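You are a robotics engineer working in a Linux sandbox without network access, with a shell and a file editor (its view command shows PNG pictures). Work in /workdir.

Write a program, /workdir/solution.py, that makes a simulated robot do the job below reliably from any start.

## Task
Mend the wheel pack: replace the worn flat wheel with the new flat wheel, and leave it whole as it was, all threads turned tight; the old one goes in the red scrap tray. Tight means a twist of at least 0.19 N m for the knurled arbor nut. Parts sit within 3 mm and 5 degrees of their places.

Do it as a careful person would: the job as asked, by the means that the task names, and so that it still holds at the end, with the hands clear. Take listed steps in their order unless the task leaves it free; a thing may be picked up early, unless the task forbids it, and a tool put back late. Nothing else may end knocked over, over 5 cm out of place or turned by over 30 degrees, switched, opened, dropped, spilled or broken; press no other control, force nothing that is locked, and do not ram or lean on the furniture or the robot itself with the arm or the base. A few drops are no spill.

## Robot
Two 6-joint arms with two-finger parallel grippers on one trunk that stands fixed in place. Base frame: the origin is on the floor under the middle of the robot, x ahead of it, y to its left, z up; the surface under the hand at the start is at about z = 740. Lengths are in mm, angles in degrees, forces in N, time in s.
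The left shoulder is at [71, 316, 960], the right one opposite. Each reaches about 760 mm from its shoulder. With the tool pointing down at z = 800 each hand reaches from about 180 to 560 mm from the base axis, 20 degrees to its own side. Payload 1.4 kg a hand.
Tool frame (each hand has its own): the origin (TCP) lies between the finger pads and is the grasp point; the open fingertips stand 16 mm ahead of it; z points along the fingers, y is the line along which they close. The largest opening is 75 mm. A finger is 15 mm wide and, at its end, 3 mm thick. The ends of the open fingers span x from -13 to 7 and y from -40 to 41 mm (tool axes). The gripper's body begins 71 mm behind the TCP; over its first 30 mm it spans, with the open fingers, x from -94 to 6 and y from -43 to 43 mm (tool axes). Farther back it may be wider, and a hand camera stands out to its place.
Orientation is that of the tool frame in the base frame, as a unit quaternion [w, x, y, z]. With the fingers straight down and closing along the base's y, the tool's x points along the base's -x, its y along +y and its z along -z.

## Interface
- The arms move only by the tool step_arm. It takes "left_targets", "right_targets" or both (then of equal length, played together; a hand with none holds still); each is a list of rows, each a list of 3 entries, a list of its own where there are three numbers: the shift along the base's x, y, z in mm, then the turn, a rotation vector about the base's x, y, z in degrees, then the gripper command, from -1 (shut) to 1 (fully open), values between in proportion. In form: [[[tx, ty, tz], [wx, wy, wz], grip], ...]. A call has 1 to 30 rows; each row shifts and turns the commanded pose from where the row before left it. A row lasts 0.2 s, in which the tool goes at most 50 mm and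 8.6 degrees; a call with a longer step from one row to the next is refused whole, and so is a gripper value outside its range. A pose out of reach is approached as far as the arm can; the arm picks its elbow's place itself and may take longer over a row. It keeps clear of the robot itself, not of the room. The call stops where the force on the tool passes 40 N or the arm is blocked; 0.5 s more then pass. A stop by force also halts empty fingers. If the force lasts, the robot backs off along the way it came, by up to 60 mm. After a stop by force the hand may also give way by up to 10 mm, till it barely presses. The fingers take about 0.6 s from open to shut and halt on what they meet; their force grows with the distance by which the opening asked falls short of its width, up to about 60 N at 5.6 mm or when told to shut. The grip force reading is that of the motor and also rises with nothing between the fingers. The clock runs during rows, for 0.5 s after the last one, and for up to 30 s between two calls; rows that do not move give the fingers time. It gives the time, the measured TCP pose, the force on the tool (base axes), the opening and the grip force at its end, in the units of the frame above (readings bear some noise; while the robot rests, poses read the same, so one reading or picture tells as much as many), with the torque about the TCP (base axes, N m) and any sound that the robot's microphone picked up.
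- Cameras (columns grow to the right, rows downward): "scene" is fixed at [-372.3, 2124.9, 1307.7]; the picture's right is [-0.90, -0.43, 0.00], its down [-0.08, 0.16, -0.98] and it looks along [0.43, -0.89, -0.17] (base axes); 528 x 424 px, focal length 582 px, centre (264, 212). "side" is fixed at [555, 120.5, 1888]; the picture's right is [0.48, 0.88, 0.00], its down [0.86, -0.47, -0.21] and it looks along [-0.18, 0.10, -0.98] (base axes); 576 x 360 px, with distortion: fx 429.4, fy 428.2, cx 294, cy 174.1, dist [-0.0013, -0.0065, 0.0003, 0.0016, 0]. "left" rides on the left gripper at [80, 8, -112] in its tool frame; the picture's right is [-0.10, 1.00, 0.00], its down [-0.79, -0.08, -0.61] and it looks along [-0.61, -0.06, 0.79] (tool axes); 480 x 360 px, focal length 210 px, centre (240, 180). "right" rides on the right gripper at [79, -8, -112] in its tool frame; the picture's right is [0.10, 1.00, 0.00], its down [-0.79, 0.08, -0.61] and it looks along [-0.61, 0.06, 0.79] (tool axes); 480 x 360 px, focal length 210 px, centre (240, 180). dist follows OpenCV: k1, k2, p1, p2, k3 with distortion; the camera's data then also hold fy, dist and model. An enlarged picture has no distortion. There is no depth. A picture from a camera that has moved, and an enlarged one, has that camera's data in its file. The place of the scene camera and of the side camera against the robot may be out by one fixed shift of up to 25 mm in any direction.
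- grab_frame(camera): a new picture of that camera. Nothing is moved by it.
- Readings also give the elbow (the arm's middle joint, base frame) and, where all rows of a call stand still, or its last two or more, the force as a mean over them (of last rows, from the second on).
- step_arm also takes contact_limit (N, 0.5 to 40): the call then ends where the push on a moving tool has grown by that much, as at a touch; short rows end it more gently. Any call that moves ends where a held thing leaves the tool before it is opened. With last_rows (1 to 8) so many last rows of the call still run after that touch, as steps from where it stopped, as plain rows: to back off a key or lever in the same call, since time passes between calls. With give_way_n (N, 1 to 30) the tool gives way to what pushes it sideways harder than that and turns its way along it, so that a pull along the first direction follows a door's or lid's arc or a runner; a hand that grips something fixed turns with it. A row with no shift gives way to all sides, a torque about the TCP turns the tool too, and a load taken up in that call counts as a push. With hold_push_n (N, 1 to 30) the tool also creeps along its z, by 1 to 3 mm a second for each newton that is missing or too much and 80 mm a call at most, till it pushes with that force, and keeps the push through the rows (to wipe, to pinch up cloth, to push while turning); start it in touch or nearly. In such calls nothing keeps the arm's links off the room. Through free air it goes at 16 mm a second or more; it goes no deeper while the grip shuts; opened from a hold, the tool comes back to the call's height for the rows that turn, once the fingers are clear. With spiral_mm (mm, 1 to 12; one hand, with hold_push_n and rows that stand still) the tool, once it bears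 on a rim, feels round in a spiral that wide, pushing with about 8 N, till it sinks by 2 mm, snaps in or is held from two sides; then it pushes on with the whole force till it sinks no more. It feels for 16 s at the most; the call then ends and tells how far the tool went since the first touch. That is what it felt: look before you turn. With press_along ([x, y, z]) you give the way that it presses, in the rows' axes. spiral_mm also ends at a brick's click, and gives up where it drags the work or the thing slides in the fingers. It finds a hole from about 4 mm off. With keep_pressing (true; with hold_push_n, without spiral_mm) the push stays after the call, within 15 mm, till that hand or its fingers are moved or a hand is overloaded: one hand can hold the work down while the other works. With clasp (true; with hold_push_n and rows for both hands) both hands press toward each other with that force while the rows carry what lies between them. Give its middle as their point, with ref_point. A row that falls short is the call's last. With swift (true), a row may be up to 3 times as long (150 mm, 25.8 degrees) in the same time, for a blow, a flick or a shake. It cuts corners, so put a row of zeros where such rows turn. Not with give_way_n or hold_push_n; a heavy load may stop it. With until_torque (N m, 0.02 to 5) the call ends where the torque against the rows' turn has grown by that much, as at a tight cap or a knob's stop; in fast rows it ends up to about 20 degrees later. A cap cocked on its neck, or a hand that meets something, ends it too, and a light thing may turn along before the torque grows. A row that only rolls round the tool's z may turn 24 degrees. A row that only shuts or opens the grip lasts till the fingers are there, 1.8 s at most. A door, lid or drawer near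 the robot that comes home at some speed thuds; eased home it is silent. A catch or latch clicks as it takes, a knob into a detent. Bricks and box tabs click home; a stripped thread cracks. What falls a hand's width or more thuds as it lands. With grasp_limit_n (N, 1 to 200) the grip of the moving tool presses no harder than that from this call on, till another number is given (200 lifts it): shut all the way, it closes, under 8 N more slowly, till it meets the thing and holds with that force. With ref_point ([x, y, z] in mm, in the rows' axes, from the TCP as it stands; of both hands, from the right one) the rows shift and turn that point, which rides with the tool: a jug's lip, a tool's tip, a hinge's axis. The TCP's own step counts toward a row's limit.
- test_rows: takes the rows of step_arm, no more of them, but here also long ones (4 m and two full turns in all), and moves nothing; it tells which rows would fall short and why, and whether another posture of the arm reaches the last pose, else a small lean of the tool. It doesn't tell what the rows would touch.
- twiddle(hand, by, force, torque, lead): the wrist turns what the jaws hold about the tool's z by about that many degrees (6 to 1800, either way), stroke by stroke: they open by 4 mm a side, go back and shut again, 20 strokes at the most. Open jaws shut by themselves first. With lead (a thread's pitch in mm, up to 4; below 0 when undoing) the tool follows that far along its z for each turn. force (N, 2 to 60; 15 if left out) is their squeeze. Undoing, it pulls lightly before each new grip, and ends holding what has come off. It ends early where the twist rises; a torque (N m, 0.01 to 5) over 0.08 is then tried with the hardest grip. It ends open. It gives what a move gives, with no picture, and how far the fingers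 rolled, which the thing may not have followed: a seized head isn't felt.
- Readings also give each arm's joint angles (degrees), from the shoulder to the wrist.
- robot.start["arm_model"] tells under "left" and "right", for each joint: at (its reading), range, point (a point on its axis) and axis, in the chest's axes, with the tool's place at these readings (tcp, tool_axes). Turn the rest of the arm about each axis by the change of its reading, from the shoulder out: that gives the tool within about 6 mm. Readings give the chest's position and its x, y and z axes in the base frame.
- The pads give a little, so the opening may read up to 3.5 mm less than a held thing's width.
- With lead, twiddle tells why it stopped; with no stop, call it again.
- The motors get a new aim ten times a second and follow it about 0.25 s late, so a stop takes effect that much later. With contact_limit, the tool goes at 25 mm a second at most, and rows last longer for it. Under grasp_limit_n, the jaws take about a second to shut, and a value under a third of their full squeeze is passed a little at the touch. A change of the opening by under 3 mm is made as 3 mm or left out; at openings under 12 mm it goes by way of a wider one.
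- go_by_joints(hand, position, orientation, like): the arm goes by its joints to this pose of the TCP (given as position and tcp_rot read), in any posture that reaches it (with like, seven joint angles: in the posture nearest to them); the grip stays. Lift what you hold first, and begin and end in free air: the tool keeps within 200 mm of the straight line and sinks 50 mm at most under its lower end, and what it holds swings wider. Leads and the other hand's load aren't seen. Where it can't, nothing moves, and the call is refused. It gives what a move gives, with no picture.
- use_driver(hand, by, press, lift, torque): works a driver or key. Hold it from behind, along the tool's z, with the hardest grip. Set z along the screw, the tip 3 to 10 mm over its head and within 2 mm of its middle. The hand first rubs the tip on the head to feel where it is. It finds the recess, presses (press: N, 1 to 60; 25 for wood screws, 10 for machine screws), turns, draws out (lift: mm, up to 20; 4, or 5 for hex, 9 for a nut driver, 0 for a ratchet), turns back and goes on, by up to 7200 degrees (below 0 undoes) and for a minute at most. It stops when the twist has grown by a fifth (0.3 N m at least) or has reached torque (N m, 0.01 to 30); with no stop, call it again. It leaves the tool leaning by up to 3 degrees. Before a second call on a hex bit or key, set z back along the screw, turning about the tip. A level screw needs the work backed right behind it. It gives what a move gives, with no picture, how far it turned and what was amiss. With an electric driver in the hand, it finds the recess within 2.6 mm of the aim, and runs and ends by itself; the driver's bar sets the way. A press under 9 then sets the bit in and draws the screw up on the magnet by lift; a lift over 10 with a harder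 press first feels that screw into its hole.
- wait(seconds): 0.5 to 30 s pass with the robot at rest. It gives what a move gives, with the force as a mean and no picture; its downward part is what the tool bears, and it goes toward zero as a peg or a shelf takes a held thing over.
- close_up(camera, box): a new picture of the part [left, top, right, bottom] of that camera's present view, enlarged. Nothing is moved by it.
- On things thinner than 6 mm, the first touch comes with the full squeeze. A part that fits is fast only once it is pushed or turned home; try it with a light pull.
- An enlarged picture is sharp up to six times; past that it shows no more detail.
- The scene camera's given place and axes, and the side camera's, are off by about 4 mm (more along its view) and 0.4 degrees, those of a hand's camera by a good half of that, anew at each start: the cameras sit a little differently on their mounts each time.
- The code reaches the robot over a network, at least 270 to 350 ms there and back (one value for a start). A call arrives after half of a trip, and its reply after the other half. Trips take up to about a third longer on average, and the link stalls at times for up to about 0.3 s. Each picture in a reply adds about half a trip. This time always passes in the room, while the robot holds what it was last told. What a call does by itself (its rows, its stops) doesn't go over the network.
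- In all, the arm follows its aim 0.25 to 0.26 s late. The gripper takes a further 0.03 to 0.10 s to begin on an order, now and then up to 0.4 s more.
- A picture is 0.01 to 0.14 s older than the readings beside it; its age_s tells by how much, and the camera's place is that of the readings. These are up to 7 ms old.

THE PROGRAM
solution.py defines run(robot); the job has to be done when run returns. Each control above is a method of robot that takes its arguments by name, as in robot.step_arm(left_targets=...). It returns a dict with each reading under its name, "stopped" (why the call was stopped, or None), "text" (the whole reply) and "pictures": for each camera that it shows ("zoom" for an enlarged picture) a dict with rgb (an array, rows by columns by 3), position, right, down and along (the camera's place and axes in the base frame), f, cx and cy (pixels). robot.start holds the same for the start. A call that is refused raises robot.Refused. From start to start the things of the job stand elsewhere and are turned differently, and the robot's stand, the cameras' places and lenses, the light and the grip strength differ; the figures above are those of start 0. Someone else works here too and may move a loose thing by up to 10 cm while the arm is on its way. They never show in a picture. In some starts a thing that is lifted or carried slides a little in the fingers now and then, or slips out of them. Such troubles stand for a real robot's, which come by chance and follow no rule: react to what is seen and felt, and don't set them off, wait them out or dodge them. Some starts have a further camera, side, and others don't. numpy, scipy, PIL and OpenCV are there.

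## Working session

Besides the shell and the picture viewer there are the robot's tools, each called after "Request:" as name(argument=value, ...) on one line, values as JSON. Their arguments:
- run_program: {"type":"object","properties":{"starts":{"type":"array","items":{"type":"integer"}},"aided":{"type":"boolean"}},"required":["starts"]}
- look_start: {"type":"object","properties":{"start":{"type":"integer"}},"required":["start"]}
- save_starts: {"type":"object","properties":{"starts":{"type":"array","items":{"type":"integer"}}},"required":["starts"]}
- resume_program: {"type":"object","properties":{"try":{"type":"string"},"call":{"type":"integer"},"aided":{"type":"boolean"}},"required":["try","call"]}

Start 0 reads:
time: 0.0
left_position: [174.7, 532.7, 1019.8]
left_tcp_rot: [-0.002, -0.002, 1.0, 0.004]
left_contact_force: [-0.1, 0.2, 0.7]
left_torque: [0.04, 0.01, -0.01]
left_grip_width: 74.9
left_finger_force: 0.1
left_joint angles: [-55.5, 2.3, 0.0, 93.2, 84.2, 90.4, -55.3]
left_elbow: [77.1, 324.9, 1224.0]
right_position: [398.9, -300.5, 884.2]
right_tcp_rot: [0.001, -0.001, 1.0, -0.001]
right_contact_force: [-0.6, -0.2, 0.0]
right_torque: [-0.02, 0.01, 0.01]
right_grip_width: 74.9
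right_finger_force: 0.1
right_joint angles: [0.0, 27.2, 0.0, 92.8, 60.0, 90.1, -0.1]
right_elbow: [200.9, -300.2, 1195.0]
chest position: [-0.1, -0.0, 960.1]
chest axes: [[1.0, 0.0, 0.0], [0.0, 1.0, 0.0], [0.0, 0.0, 1.0]]
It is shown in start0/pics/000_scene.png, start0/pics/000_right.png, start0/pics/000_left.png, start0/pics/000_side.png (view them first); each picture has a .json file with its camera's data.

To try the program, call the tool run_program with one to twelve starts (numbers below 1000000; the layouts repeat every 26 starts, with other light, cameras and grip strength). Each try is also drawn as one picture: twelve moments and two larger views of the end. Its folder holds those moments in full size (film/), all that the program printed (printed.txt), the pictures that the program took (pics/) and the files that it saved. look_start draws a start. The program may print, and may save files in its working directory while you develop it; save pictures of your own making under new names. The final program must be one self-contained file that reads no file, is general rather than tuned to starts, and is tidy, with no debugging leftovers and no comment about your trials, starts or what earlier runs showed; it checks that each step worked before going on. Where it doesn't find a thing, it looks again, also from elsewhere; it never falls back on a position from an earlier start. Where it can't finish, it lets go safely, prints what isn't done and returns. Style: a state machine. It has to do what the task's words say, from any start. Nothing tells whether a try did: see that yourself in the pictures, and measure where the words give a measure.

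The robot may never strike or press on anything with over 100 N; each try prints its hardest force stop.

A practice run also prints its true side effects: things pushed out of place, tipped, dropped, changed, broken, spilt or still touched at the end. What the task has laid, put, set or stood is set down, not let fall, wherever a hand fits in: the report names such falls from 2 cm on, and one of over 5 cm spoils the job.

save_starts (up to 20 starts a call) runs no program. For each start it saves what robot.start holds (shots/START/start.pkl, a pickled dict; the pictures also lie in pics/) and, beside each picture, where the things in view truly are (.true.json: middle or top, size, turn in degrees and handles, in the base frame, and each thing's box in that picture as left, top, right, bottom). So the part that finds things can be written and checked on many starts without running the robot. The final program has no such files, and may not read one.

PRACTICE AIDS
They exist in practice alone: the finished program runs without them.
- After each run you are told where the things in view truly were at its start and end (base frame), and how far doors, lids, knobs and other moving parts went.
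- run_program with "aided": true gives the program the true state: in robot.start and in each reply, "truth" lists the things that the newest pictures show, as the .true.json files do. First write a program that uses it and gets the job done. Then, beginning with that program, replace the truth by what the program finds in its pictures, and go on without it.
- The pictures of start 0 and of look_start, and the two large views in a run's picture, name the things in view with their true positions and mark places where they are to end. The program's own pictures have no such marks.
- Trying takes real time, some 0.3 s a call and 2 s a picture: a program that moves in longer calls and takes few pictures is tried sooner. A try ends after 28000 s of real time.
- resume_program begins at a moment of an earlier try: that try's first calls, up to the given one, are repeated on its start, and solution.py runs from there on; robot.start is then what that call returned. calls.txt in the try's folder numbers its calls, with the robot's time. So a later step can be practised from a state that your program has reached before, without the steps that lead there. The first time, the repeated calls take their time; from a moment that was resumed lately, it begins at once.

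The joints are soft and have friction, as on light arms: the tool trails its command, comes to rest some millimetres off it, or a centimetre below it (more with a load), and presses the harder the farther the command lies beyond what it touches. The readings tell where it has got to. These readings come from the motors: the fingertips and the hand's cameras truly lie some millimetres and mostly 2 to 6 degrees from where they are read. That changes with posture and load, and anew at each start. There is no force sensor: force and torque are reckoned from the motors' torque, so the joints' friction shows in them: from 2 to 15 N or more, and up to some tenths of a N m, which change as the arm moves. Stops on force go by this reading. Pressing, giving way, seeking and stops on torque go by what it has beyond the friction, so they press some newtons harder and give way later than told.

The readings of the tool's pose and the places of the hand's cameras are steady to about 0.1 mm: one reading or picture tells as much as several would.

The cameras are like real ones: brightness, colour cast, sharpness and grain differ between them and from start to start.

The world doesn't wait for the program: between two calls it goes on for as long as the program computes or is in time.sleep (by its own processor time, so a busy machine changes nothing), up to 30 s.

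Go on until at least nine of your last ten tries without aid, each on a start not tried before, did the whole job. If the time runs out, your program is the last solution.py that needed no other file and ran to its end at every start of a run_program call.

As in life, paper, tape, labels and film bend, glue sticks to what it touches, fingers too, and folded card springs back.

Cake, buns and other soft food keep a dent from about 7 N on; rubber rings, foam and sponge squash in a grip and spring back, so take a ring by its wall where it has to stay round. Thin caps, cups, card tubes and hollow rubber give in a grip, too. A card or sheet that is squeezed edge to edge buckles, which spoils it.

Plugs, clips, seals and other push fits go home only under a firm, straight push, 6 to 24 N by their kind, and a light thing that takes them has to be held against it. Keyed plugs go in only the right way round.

```bash
cd /workdir; ls -laR . | head -50; cat start0/pics/*.json; nproc; free -g; python3 -c "import sys,cv2,numpy,scipy;print(sys.version,cv2.__version__,numpy.__version__,scipy.__version__)"
```

```text
.:
total 16
drwxr-xr-x  4 agent agent 4096 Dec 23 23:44 .
drwxr-xr-x 22 root  root  4096 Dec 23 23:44 ..
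drwxr-xr-x  2 agent agent 4096 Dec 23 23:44 pics
drwxr-xr-x  3 agent agent 4096 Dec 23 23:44 start0

./pics:
total 8
drwxr-xr-x 2 agent agent 4096 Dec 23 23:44 .
drwxr-xr-x 4 agent agent 4096 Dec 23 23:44 ..

./start0:
total 12
drwxr-xr-x 3 agent agent 4096 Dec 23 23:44 .
drwxr-xr-x 4 agent agent 4096 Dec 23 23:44 ..
drwxr-xr-x 2 agent agent 4096 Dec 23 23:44 pics

./start0/pics:
total 1076
drwxr-xr-x 2 agent agent   4096 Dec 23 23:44 .
drwxr-xr-x 3 agent agent   4096 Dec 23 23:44 ..
-rw-r--r-- 1 agent agent    196 Jan  1  1970 000_left.json
-rw-r--r-- 1 agent agent 234181 Jan  1  1970 000_left.png
-rw-r--r-- 1 agent agent    195 Jan  1  1970 000_right.json
-rw-r--r-- 1 agent agent 247782 Jan  1  1970 000_right.png
-rw-r--r-- 1 agent agent    198 Jan  1  1970 000_scene.json
-rw-r--r-- 1 agent agent 291008 Jan  1  1970 000_scene.png
-rw-r--r-- 1 agent agent    273 Jan  1  1970 000_side.json
-rw-r--r-- 1 agent agent 291541 Jan  1  1970 000_side.png
{"position": [94.8, 538.9, 1131.9], "right": [0.0948, 0.9955, 0.0095], "down": [0.7885, -0.0809, 0.6097], "along": [0.6077, -0.0504, -0.7926], "f": 210.2, "cx": 240.0, "cy": 180.0, "age_s": 0.047}{"position": [319.4, -307.6, 997.5], "right": [-0.0998, 0.995, -0.002], "down": [0.7857, 0.0801, 0.6133], "along": [0.6104, 0.0596, -0.7898], "f": 210.2, "cx": 240.0, "cy": 180.0, "age_s": 0.022}{"position": [-372.3, 2124.9, 1307.7], "right": [-0.9005, -0.4349, 0.0], "down": [-0.0758, 0.157, -0.9847], "along": [0.4283, -0.8867, -0.1743], "f": 582.5, "cx": 264.0, "cy": 212.0, "age_s": 0.056}{"position": [555.0, 120.5, 1888.0], "right": [0.4762, 0.8794, 0.0], "down": [0.8606, -0.466, -0.2053], "along": [-0.1805, 0.0977, -0.9787], "f": 429.4, "cx": 294.0, "cy": 174.1, "fy": 428.2, "dist": [-0.0013, -0.0065, 0.0003, 0.0016, 0], "model": "radial",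 "age_s": 0.085}2
               total        used        free      shared  buff/cache   available
Mem:               3           0           3           0           0           3
Swap:              0           0           0
3.13.15 (main, Aug  5 2026, 12:25:43) [GCC 15.3.0] 4.12.0 2.3.5 1.16.1
```

View /workdir/start0/pics/000_scene.png

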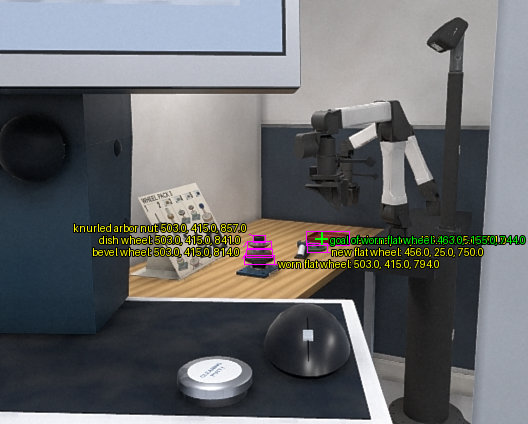

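View /workdir/start0/pics/000_right.png

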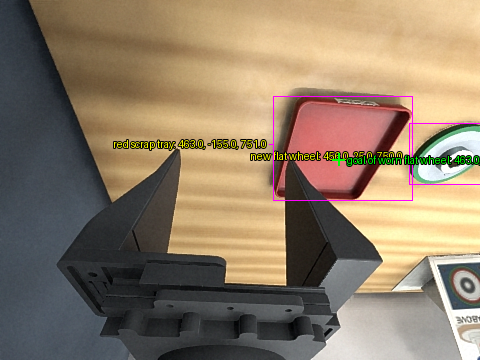

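View /workdir/start0/pics/000_left.png

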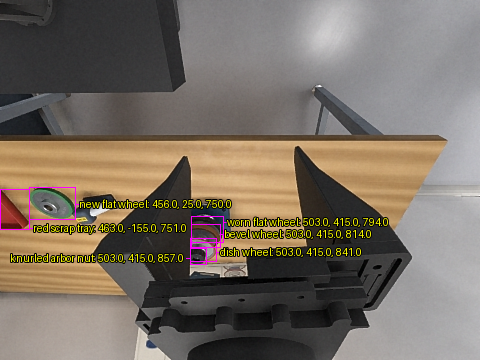

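View /workdir/start0/pics/000_side.png

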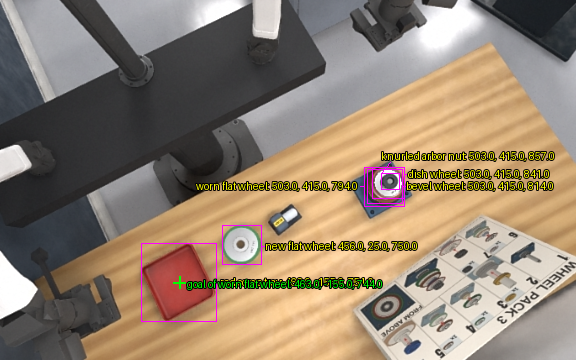

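Request:
save_starts(starts=[0,1,2,3,4,5,6,7,8,9,10,11,12])

```text
shots/0: start.pkl, pics/000_scene.true.json, pics/000_right.true.json, pics/000_left.true.json, pics/000_side.true.json
shots/1: start.pkl, pics/000_scene.true.json, pics/000_right.true.json, pics/000_left.true.json, pics/000_side.true.json
shots/2: start.pkl, pics/000_scene.true.json, pics/000_right.true.json, pics/000_left.true.json, pics/000_side.true.json
shots/3: start.pkl, pics/000_scene.true.json, pics/000_right.true.json, pics/000_left.true.json, pics/000_side.true.json
shots/4: start.pkl, pics/000_scene.true.json, pics/000_right.true.json, pics/000_left.true.json, pics/000_side.true.json
shots/5: start.pkl, pics/000_scene.true.json, pics/000_right.true.json, pics/000_left.true.json, pics/000_side.true.json
shots/6: start.pkl, pics/000_scene.true.json, pics/000_right.true.json, pics/000_left.true.json, pics/000_side.true.json
shots/7: start.pkl, pics/000_scene.true.json, pics/000_right.true.json, pics/000_left.true.json, pics/000_side.true.json
shots/8: start.pkl, pics/000_scene.true.json, pics/000_right.true.json, pics/000_left.true.json, pics/000_side.true.json
shots/9: start.pkl, pics/000_scene.true.json, pics/000_right.true.json, pics/000_left.true.json, pics/000_side.true.json
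shots/10: start.pkl, pics/000_scene.true.json, pics/000_right.true.json, pics/000_left.true.json, pics/000_side.true.json
shots/11: start.pkl, pics/000_scene.true.json, pics/000_right.true.json, pics/000_left.true.json, pics/000_side.true.json
shots/12: start.pkl, pics/000_scene.true.json, pics/000_right.true.json, pics/000_left.true.json, pics/000_side.true.json
```

Request:
save_starts(starts=[13,14,15,16,17,18,19,20,21,22,23,24,25])

```text
shots/13: start.pkl, pics/000_scene.true.json, pics/000_right.true.json, pics/000_left.true.json, pics/000_side.true.json
shots/14: start.pkl, pics/000_scene.true.json, pics/000_right.true.json, pics/000_left.true.json, pics/000_side.true.json
shots/15: start.pkl, pics/000_scene.true.json, pics/000_right.true.json, pics/000_left.true.json, pics/000_side.true.json
shots/16: start.pkl, pics/000_scene.true.json, pics/000_right.true.json, pics/000_left.true.json, pics/000_side.true.json
shots/17: start.pkl, pics/000_scene.true.json, pics/000_right.true.json, pics/000_left.true.json, pics/000_side.true.json
shots/18: start.pkl, pics/000_scene.true.json, pics/000_right.true.json, pics/000_left.true.json, pics/000_side.true.json
shots/19: start.pkl, pics/000_scene.true.json, pics/000_right.true.json, pics/000_left.true.json, pics/000_side.true.json
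shots/20: start.pkl, pics/000_scene.true.json, pics/000_right.true.json, pics/000_left.true.json, pics/000_side.true.json
shots/21: start.pkl, pics/000_scene.true.json, pics/000_right.true.json, pics/000_left.true.json, pics/000_side.true.json
shots/22: start.pkl, pics/000_scene.true.json, pics/000_right.true.json, pics/000_left.true.json, pics/000_side.true.json
shots/23: start.pkl, pics/000_scene.true.json, pics/000_right.true.json, pics/000_left.true.json, pics/000_side.true.json
shots/24: start.pkl, pics/000_scene.true.json, pics/000_right.true.json, pics/000_left.true.json, pics/000_side.true.json
shots/25: start.pkl, pics/000_scene.true.json, pics/000_right.true.json, pics/000_left.true.json, pics/000_side.true.json
```

```bash
cd /workdir; ls -R shots/0; cat shots/0/pics/000_side.true.json; echo; python3 -c "
import pickle
d=pickle.load(open('shots/0/start.pkl','rb'))
for k,v in d.items():
    if k=='pictures':
        for c,p in v.items(): print(c,{a:(b.shape if hasattr(b,'shape') else b) for a,b in p.items()})
    else: print(k,v)
"
```

```text
shots/0:
pics
start.pkl

shots/0/pics:
000_left.json
000_left.png
000_left.true.json
000_right.json
000_right.png
000_right.true.json
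000_scene.json
000_scene.png
000_scene.true.json
000_side.json
000_side.png
000_side.true.json
{"time_s": 0.0, "things": [{"name": "new flat wheel", "centre": [456.0, 25.0, 750.0], "size": [100.0, 100.0, 21.0], "yaw": -39.0, "tilt": 0, "foot_top_z": [740.0, 761.0], "box": [222, 225, 261, 264]}, {"name": "bevel wheel", "centre": [503.0, 415.0, 814.0], "size": [90.0, 90.0, 18.0], "yaw": -90.0, "tilt": 0, "foot_top_z": [805.0, 823.0], "box": [367, 169, 402, 203]}, {"name": "dish wheel", "centre": [503.0, 415.0, 841.0], "size": [80.0, 80.0, 16.0], "yaw": -90.0, "tilt": 0, "foot_top_z": [833.0, 849.0], "box": [372, 167, 404, 198]}, {"name": "knurled arbor nut", "centre": [503.0, 415.0, 857.0], "size": [38.0, 38.0, 16.0], "yaw": -90.0, "tilt": 0, "foot_top_z": [849.0, 865.0], "box": [381, 173, 399, 189]}, {"name": "worn flat wheel", "centre": [503.0, 415.0, 794.0], "size": [100.0, 100.0, 21.0], "yaw": -90.0, "tilt": 0, "foot_top_z": [784.0, 805.0], "box": [364, 167, 404, 206]}, {"name": "red scrap tray", "top": [463.0, -155.0, 744.0], "size": [132.0, 142.0], "yaw": -90.0}, {"name": "red scrap tray", "centre": [463.0, -155.0, 751.0], "size": [140.0, 150.0, 22.0], "yaw": -90.0, "tilt": 0, "foot_top_z": [740.0, 762.0], "box": [141, 243, 216, 321]}]}
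stopped None
text time: 0.0
left_position: [174.7, 532.7, 1019.8]
left_tcp_rot: [-0.002, -0.002, 1.0, 0.004]
left_contact_force: [-0.1, 0.2, 0.7]
left_torque: [0.04, 0.01, -0.01]
left_grip_width: 74.9
left_finger_force: 0.1
left_joint angles: [-55.5, 2.3, 0.0, 93.2, 84.2, 90.4, -55.3]
left_elbow: [77.1, 324.9, 1224.0]
right_position: [398.9, -300.5, 884.2]
right_tcp_rot: [0.001, -0.001, 1.0, -0.001]
right_contact_force: [-0.6, -0.2, 0.0]
right_torque: [-0.02, 0.01, 0.01]
right_grip_width: 74.9
right_finger_force: 0.1
right_joint angles: [0.0, 27.2, 0.0, 92.8, 60.0, 90.1, -0.1]
right_elbow: [200.9, -300.2, 1195.0]
chest position: [-0.1, -0.0, 960.1]
chest axes: [[1.0, 0.0, 0.0], [0.0, 1.0, 0.0], [0.0, 0.0, 1.0]]
time 0.0
left_position [174.7, 532.7, 1019.8]
left_tcp_rot [-0.002, -0.002, 1.0, 0.004]
left_contact_force [-0.1, 0.2, 0.7]
left_torque [0.04, 0.01, -0.01]
left_grip_width 74.9
left_finger_force 0.1
left_joint angles [-55.5, 2.3, 0.0, 93.2, 84.2, 90.4, -55.3]
left_elbow [77.1, 324.9, 1224.0]
right_position [398.9, -300.5, 884.2]
right_tcp_rot [0.001, -0.001, 1.0, -0.001]
right_contact_force [-0.6, -0.2, 0.0]
right_torque [-0.02, 0.01, 0.01]
right_grip_width 74.9
right_finger_force 0.1
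right_joint angles [0.0, 27.2, 0.0, 92.8, 60.0, 90.1, -0.1]
right_elbow [200.9, -300.2, 1195.0]
chest position [-0.1, -0.0, 960.1]
chest axes [[1.0, 0.0, 0.0], [0.0, 1.0, 0.0], [0.0, 0.0, 1.0]]
scene {'position': (3,), 'right': (3,), 'down': (3,), 'along': (3,), 'f': 582.5, 'cx': 264.0, 'cy': 212.0, 'age_s': 0.056, 'rgb': (424, 528, 3)}
right {'position': (3,), 'right': (3,), 'down': (3,), 'along': (3,), 'f': 210.2, 'cx': 240.0, 'cy': 180.0, 'age_s': 0.022, 'rgb': (360, 480, 3)}
left {'position': (3,), 'right': (3,), 'down': (3,), 'along': (3,), 'f': 210.2, 'cx': 240.0, 'cy': 180.0, 'age_s': 0.047, 'rgb': (360, 480, 3)}
side {'position': (3,), 'right': (3,), 'down': (3,), 'along': (3,), 'f': 429.4, 'cx': 294.0, 'cy': 174.1, 'fy': 428.2, 'dist': (5,), 'model': 'radial', 'age_s': 0.085, 'rgb': (360, 576, 3)}
arm_model {'left': {'at': [-55.46, 2.32, 0.0, 93.19, 84.15, 90.43, -55.3], 'range': [[-148.0, 173.0], [-88.0, 118.0], [0.0, 0.0], [2.0, 175.0], [-88.0, 88.0], [2.0, 178.0], [-118.0, 118.0]], 'point': [[60.0, 300.0, -40.9], [71.4, 316.5, 0.0], [71.4, 316.5, 0.0], [77.4, 325.2, 263.8], [218.9, 530.9, 300.0], [241.6, 563.8, 226.2], [219.1, 531.6, 190.7]], 'axis': [[0.0, 0.0, -1.0], [-0.8237, 0.567, 0.0], [0.0, 0.0, 0.0], [-0.8237, 0.567, 0.0], [-0.8237, 0.567, 0.0], [0.567, 0.8237, 0.006], [0.0028, -0.0092, 1.0]], 'slides': [False, False, False, False, False, False, False], 'tcp': [174.7, 532.6, 59.8], 'tool_axes': [[-1.0, -0.0027, 0.0028], [-0.0027, 1.0, 0.0092], [-0.0028, 0.0092, -1.0]]}, 'right': {'at': [0.0, 27.17, 0.0, 92.76, 60.01, 90.14, -0.12], 'range': [[-148.0, 173.0], [-88.0, 118.0], [0.0, 0.0], [2.0, 175.0], [-88.0, 88.0], [2.0, 178.0], [-118.0, 118.0]], 'point': [[60.0, -300.0, -40.9], [80.0, -300.0, 0.0], [80.0, -300.0, 0.0], [200.5, -300.0, 234.9], [442.8,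 -300.0, 164.6], [482.4, -300.0, 90.7], [442.9, -300.1, 55.3]], 'axis': [[0.0, 0.0, 1.0], [0.0, 1.0, 0.0], [0.0, 0.0, 0.0], [0.0, 1.0, 0.0], [0.0, 1.0, 0.0], [-1.0, 0.0, -0.001], [0.001, -0.0025, -1.0]], 'slides': [False, False, False, False, False, False, False], 'tcp': [399.0, -300.5, -75.7], 'tool_axes': [[-1.0, -0.0021, -0.001], [-0.0021, 1.0, -0.0025], [0.001, -0.0025, -1.0]]}}
```

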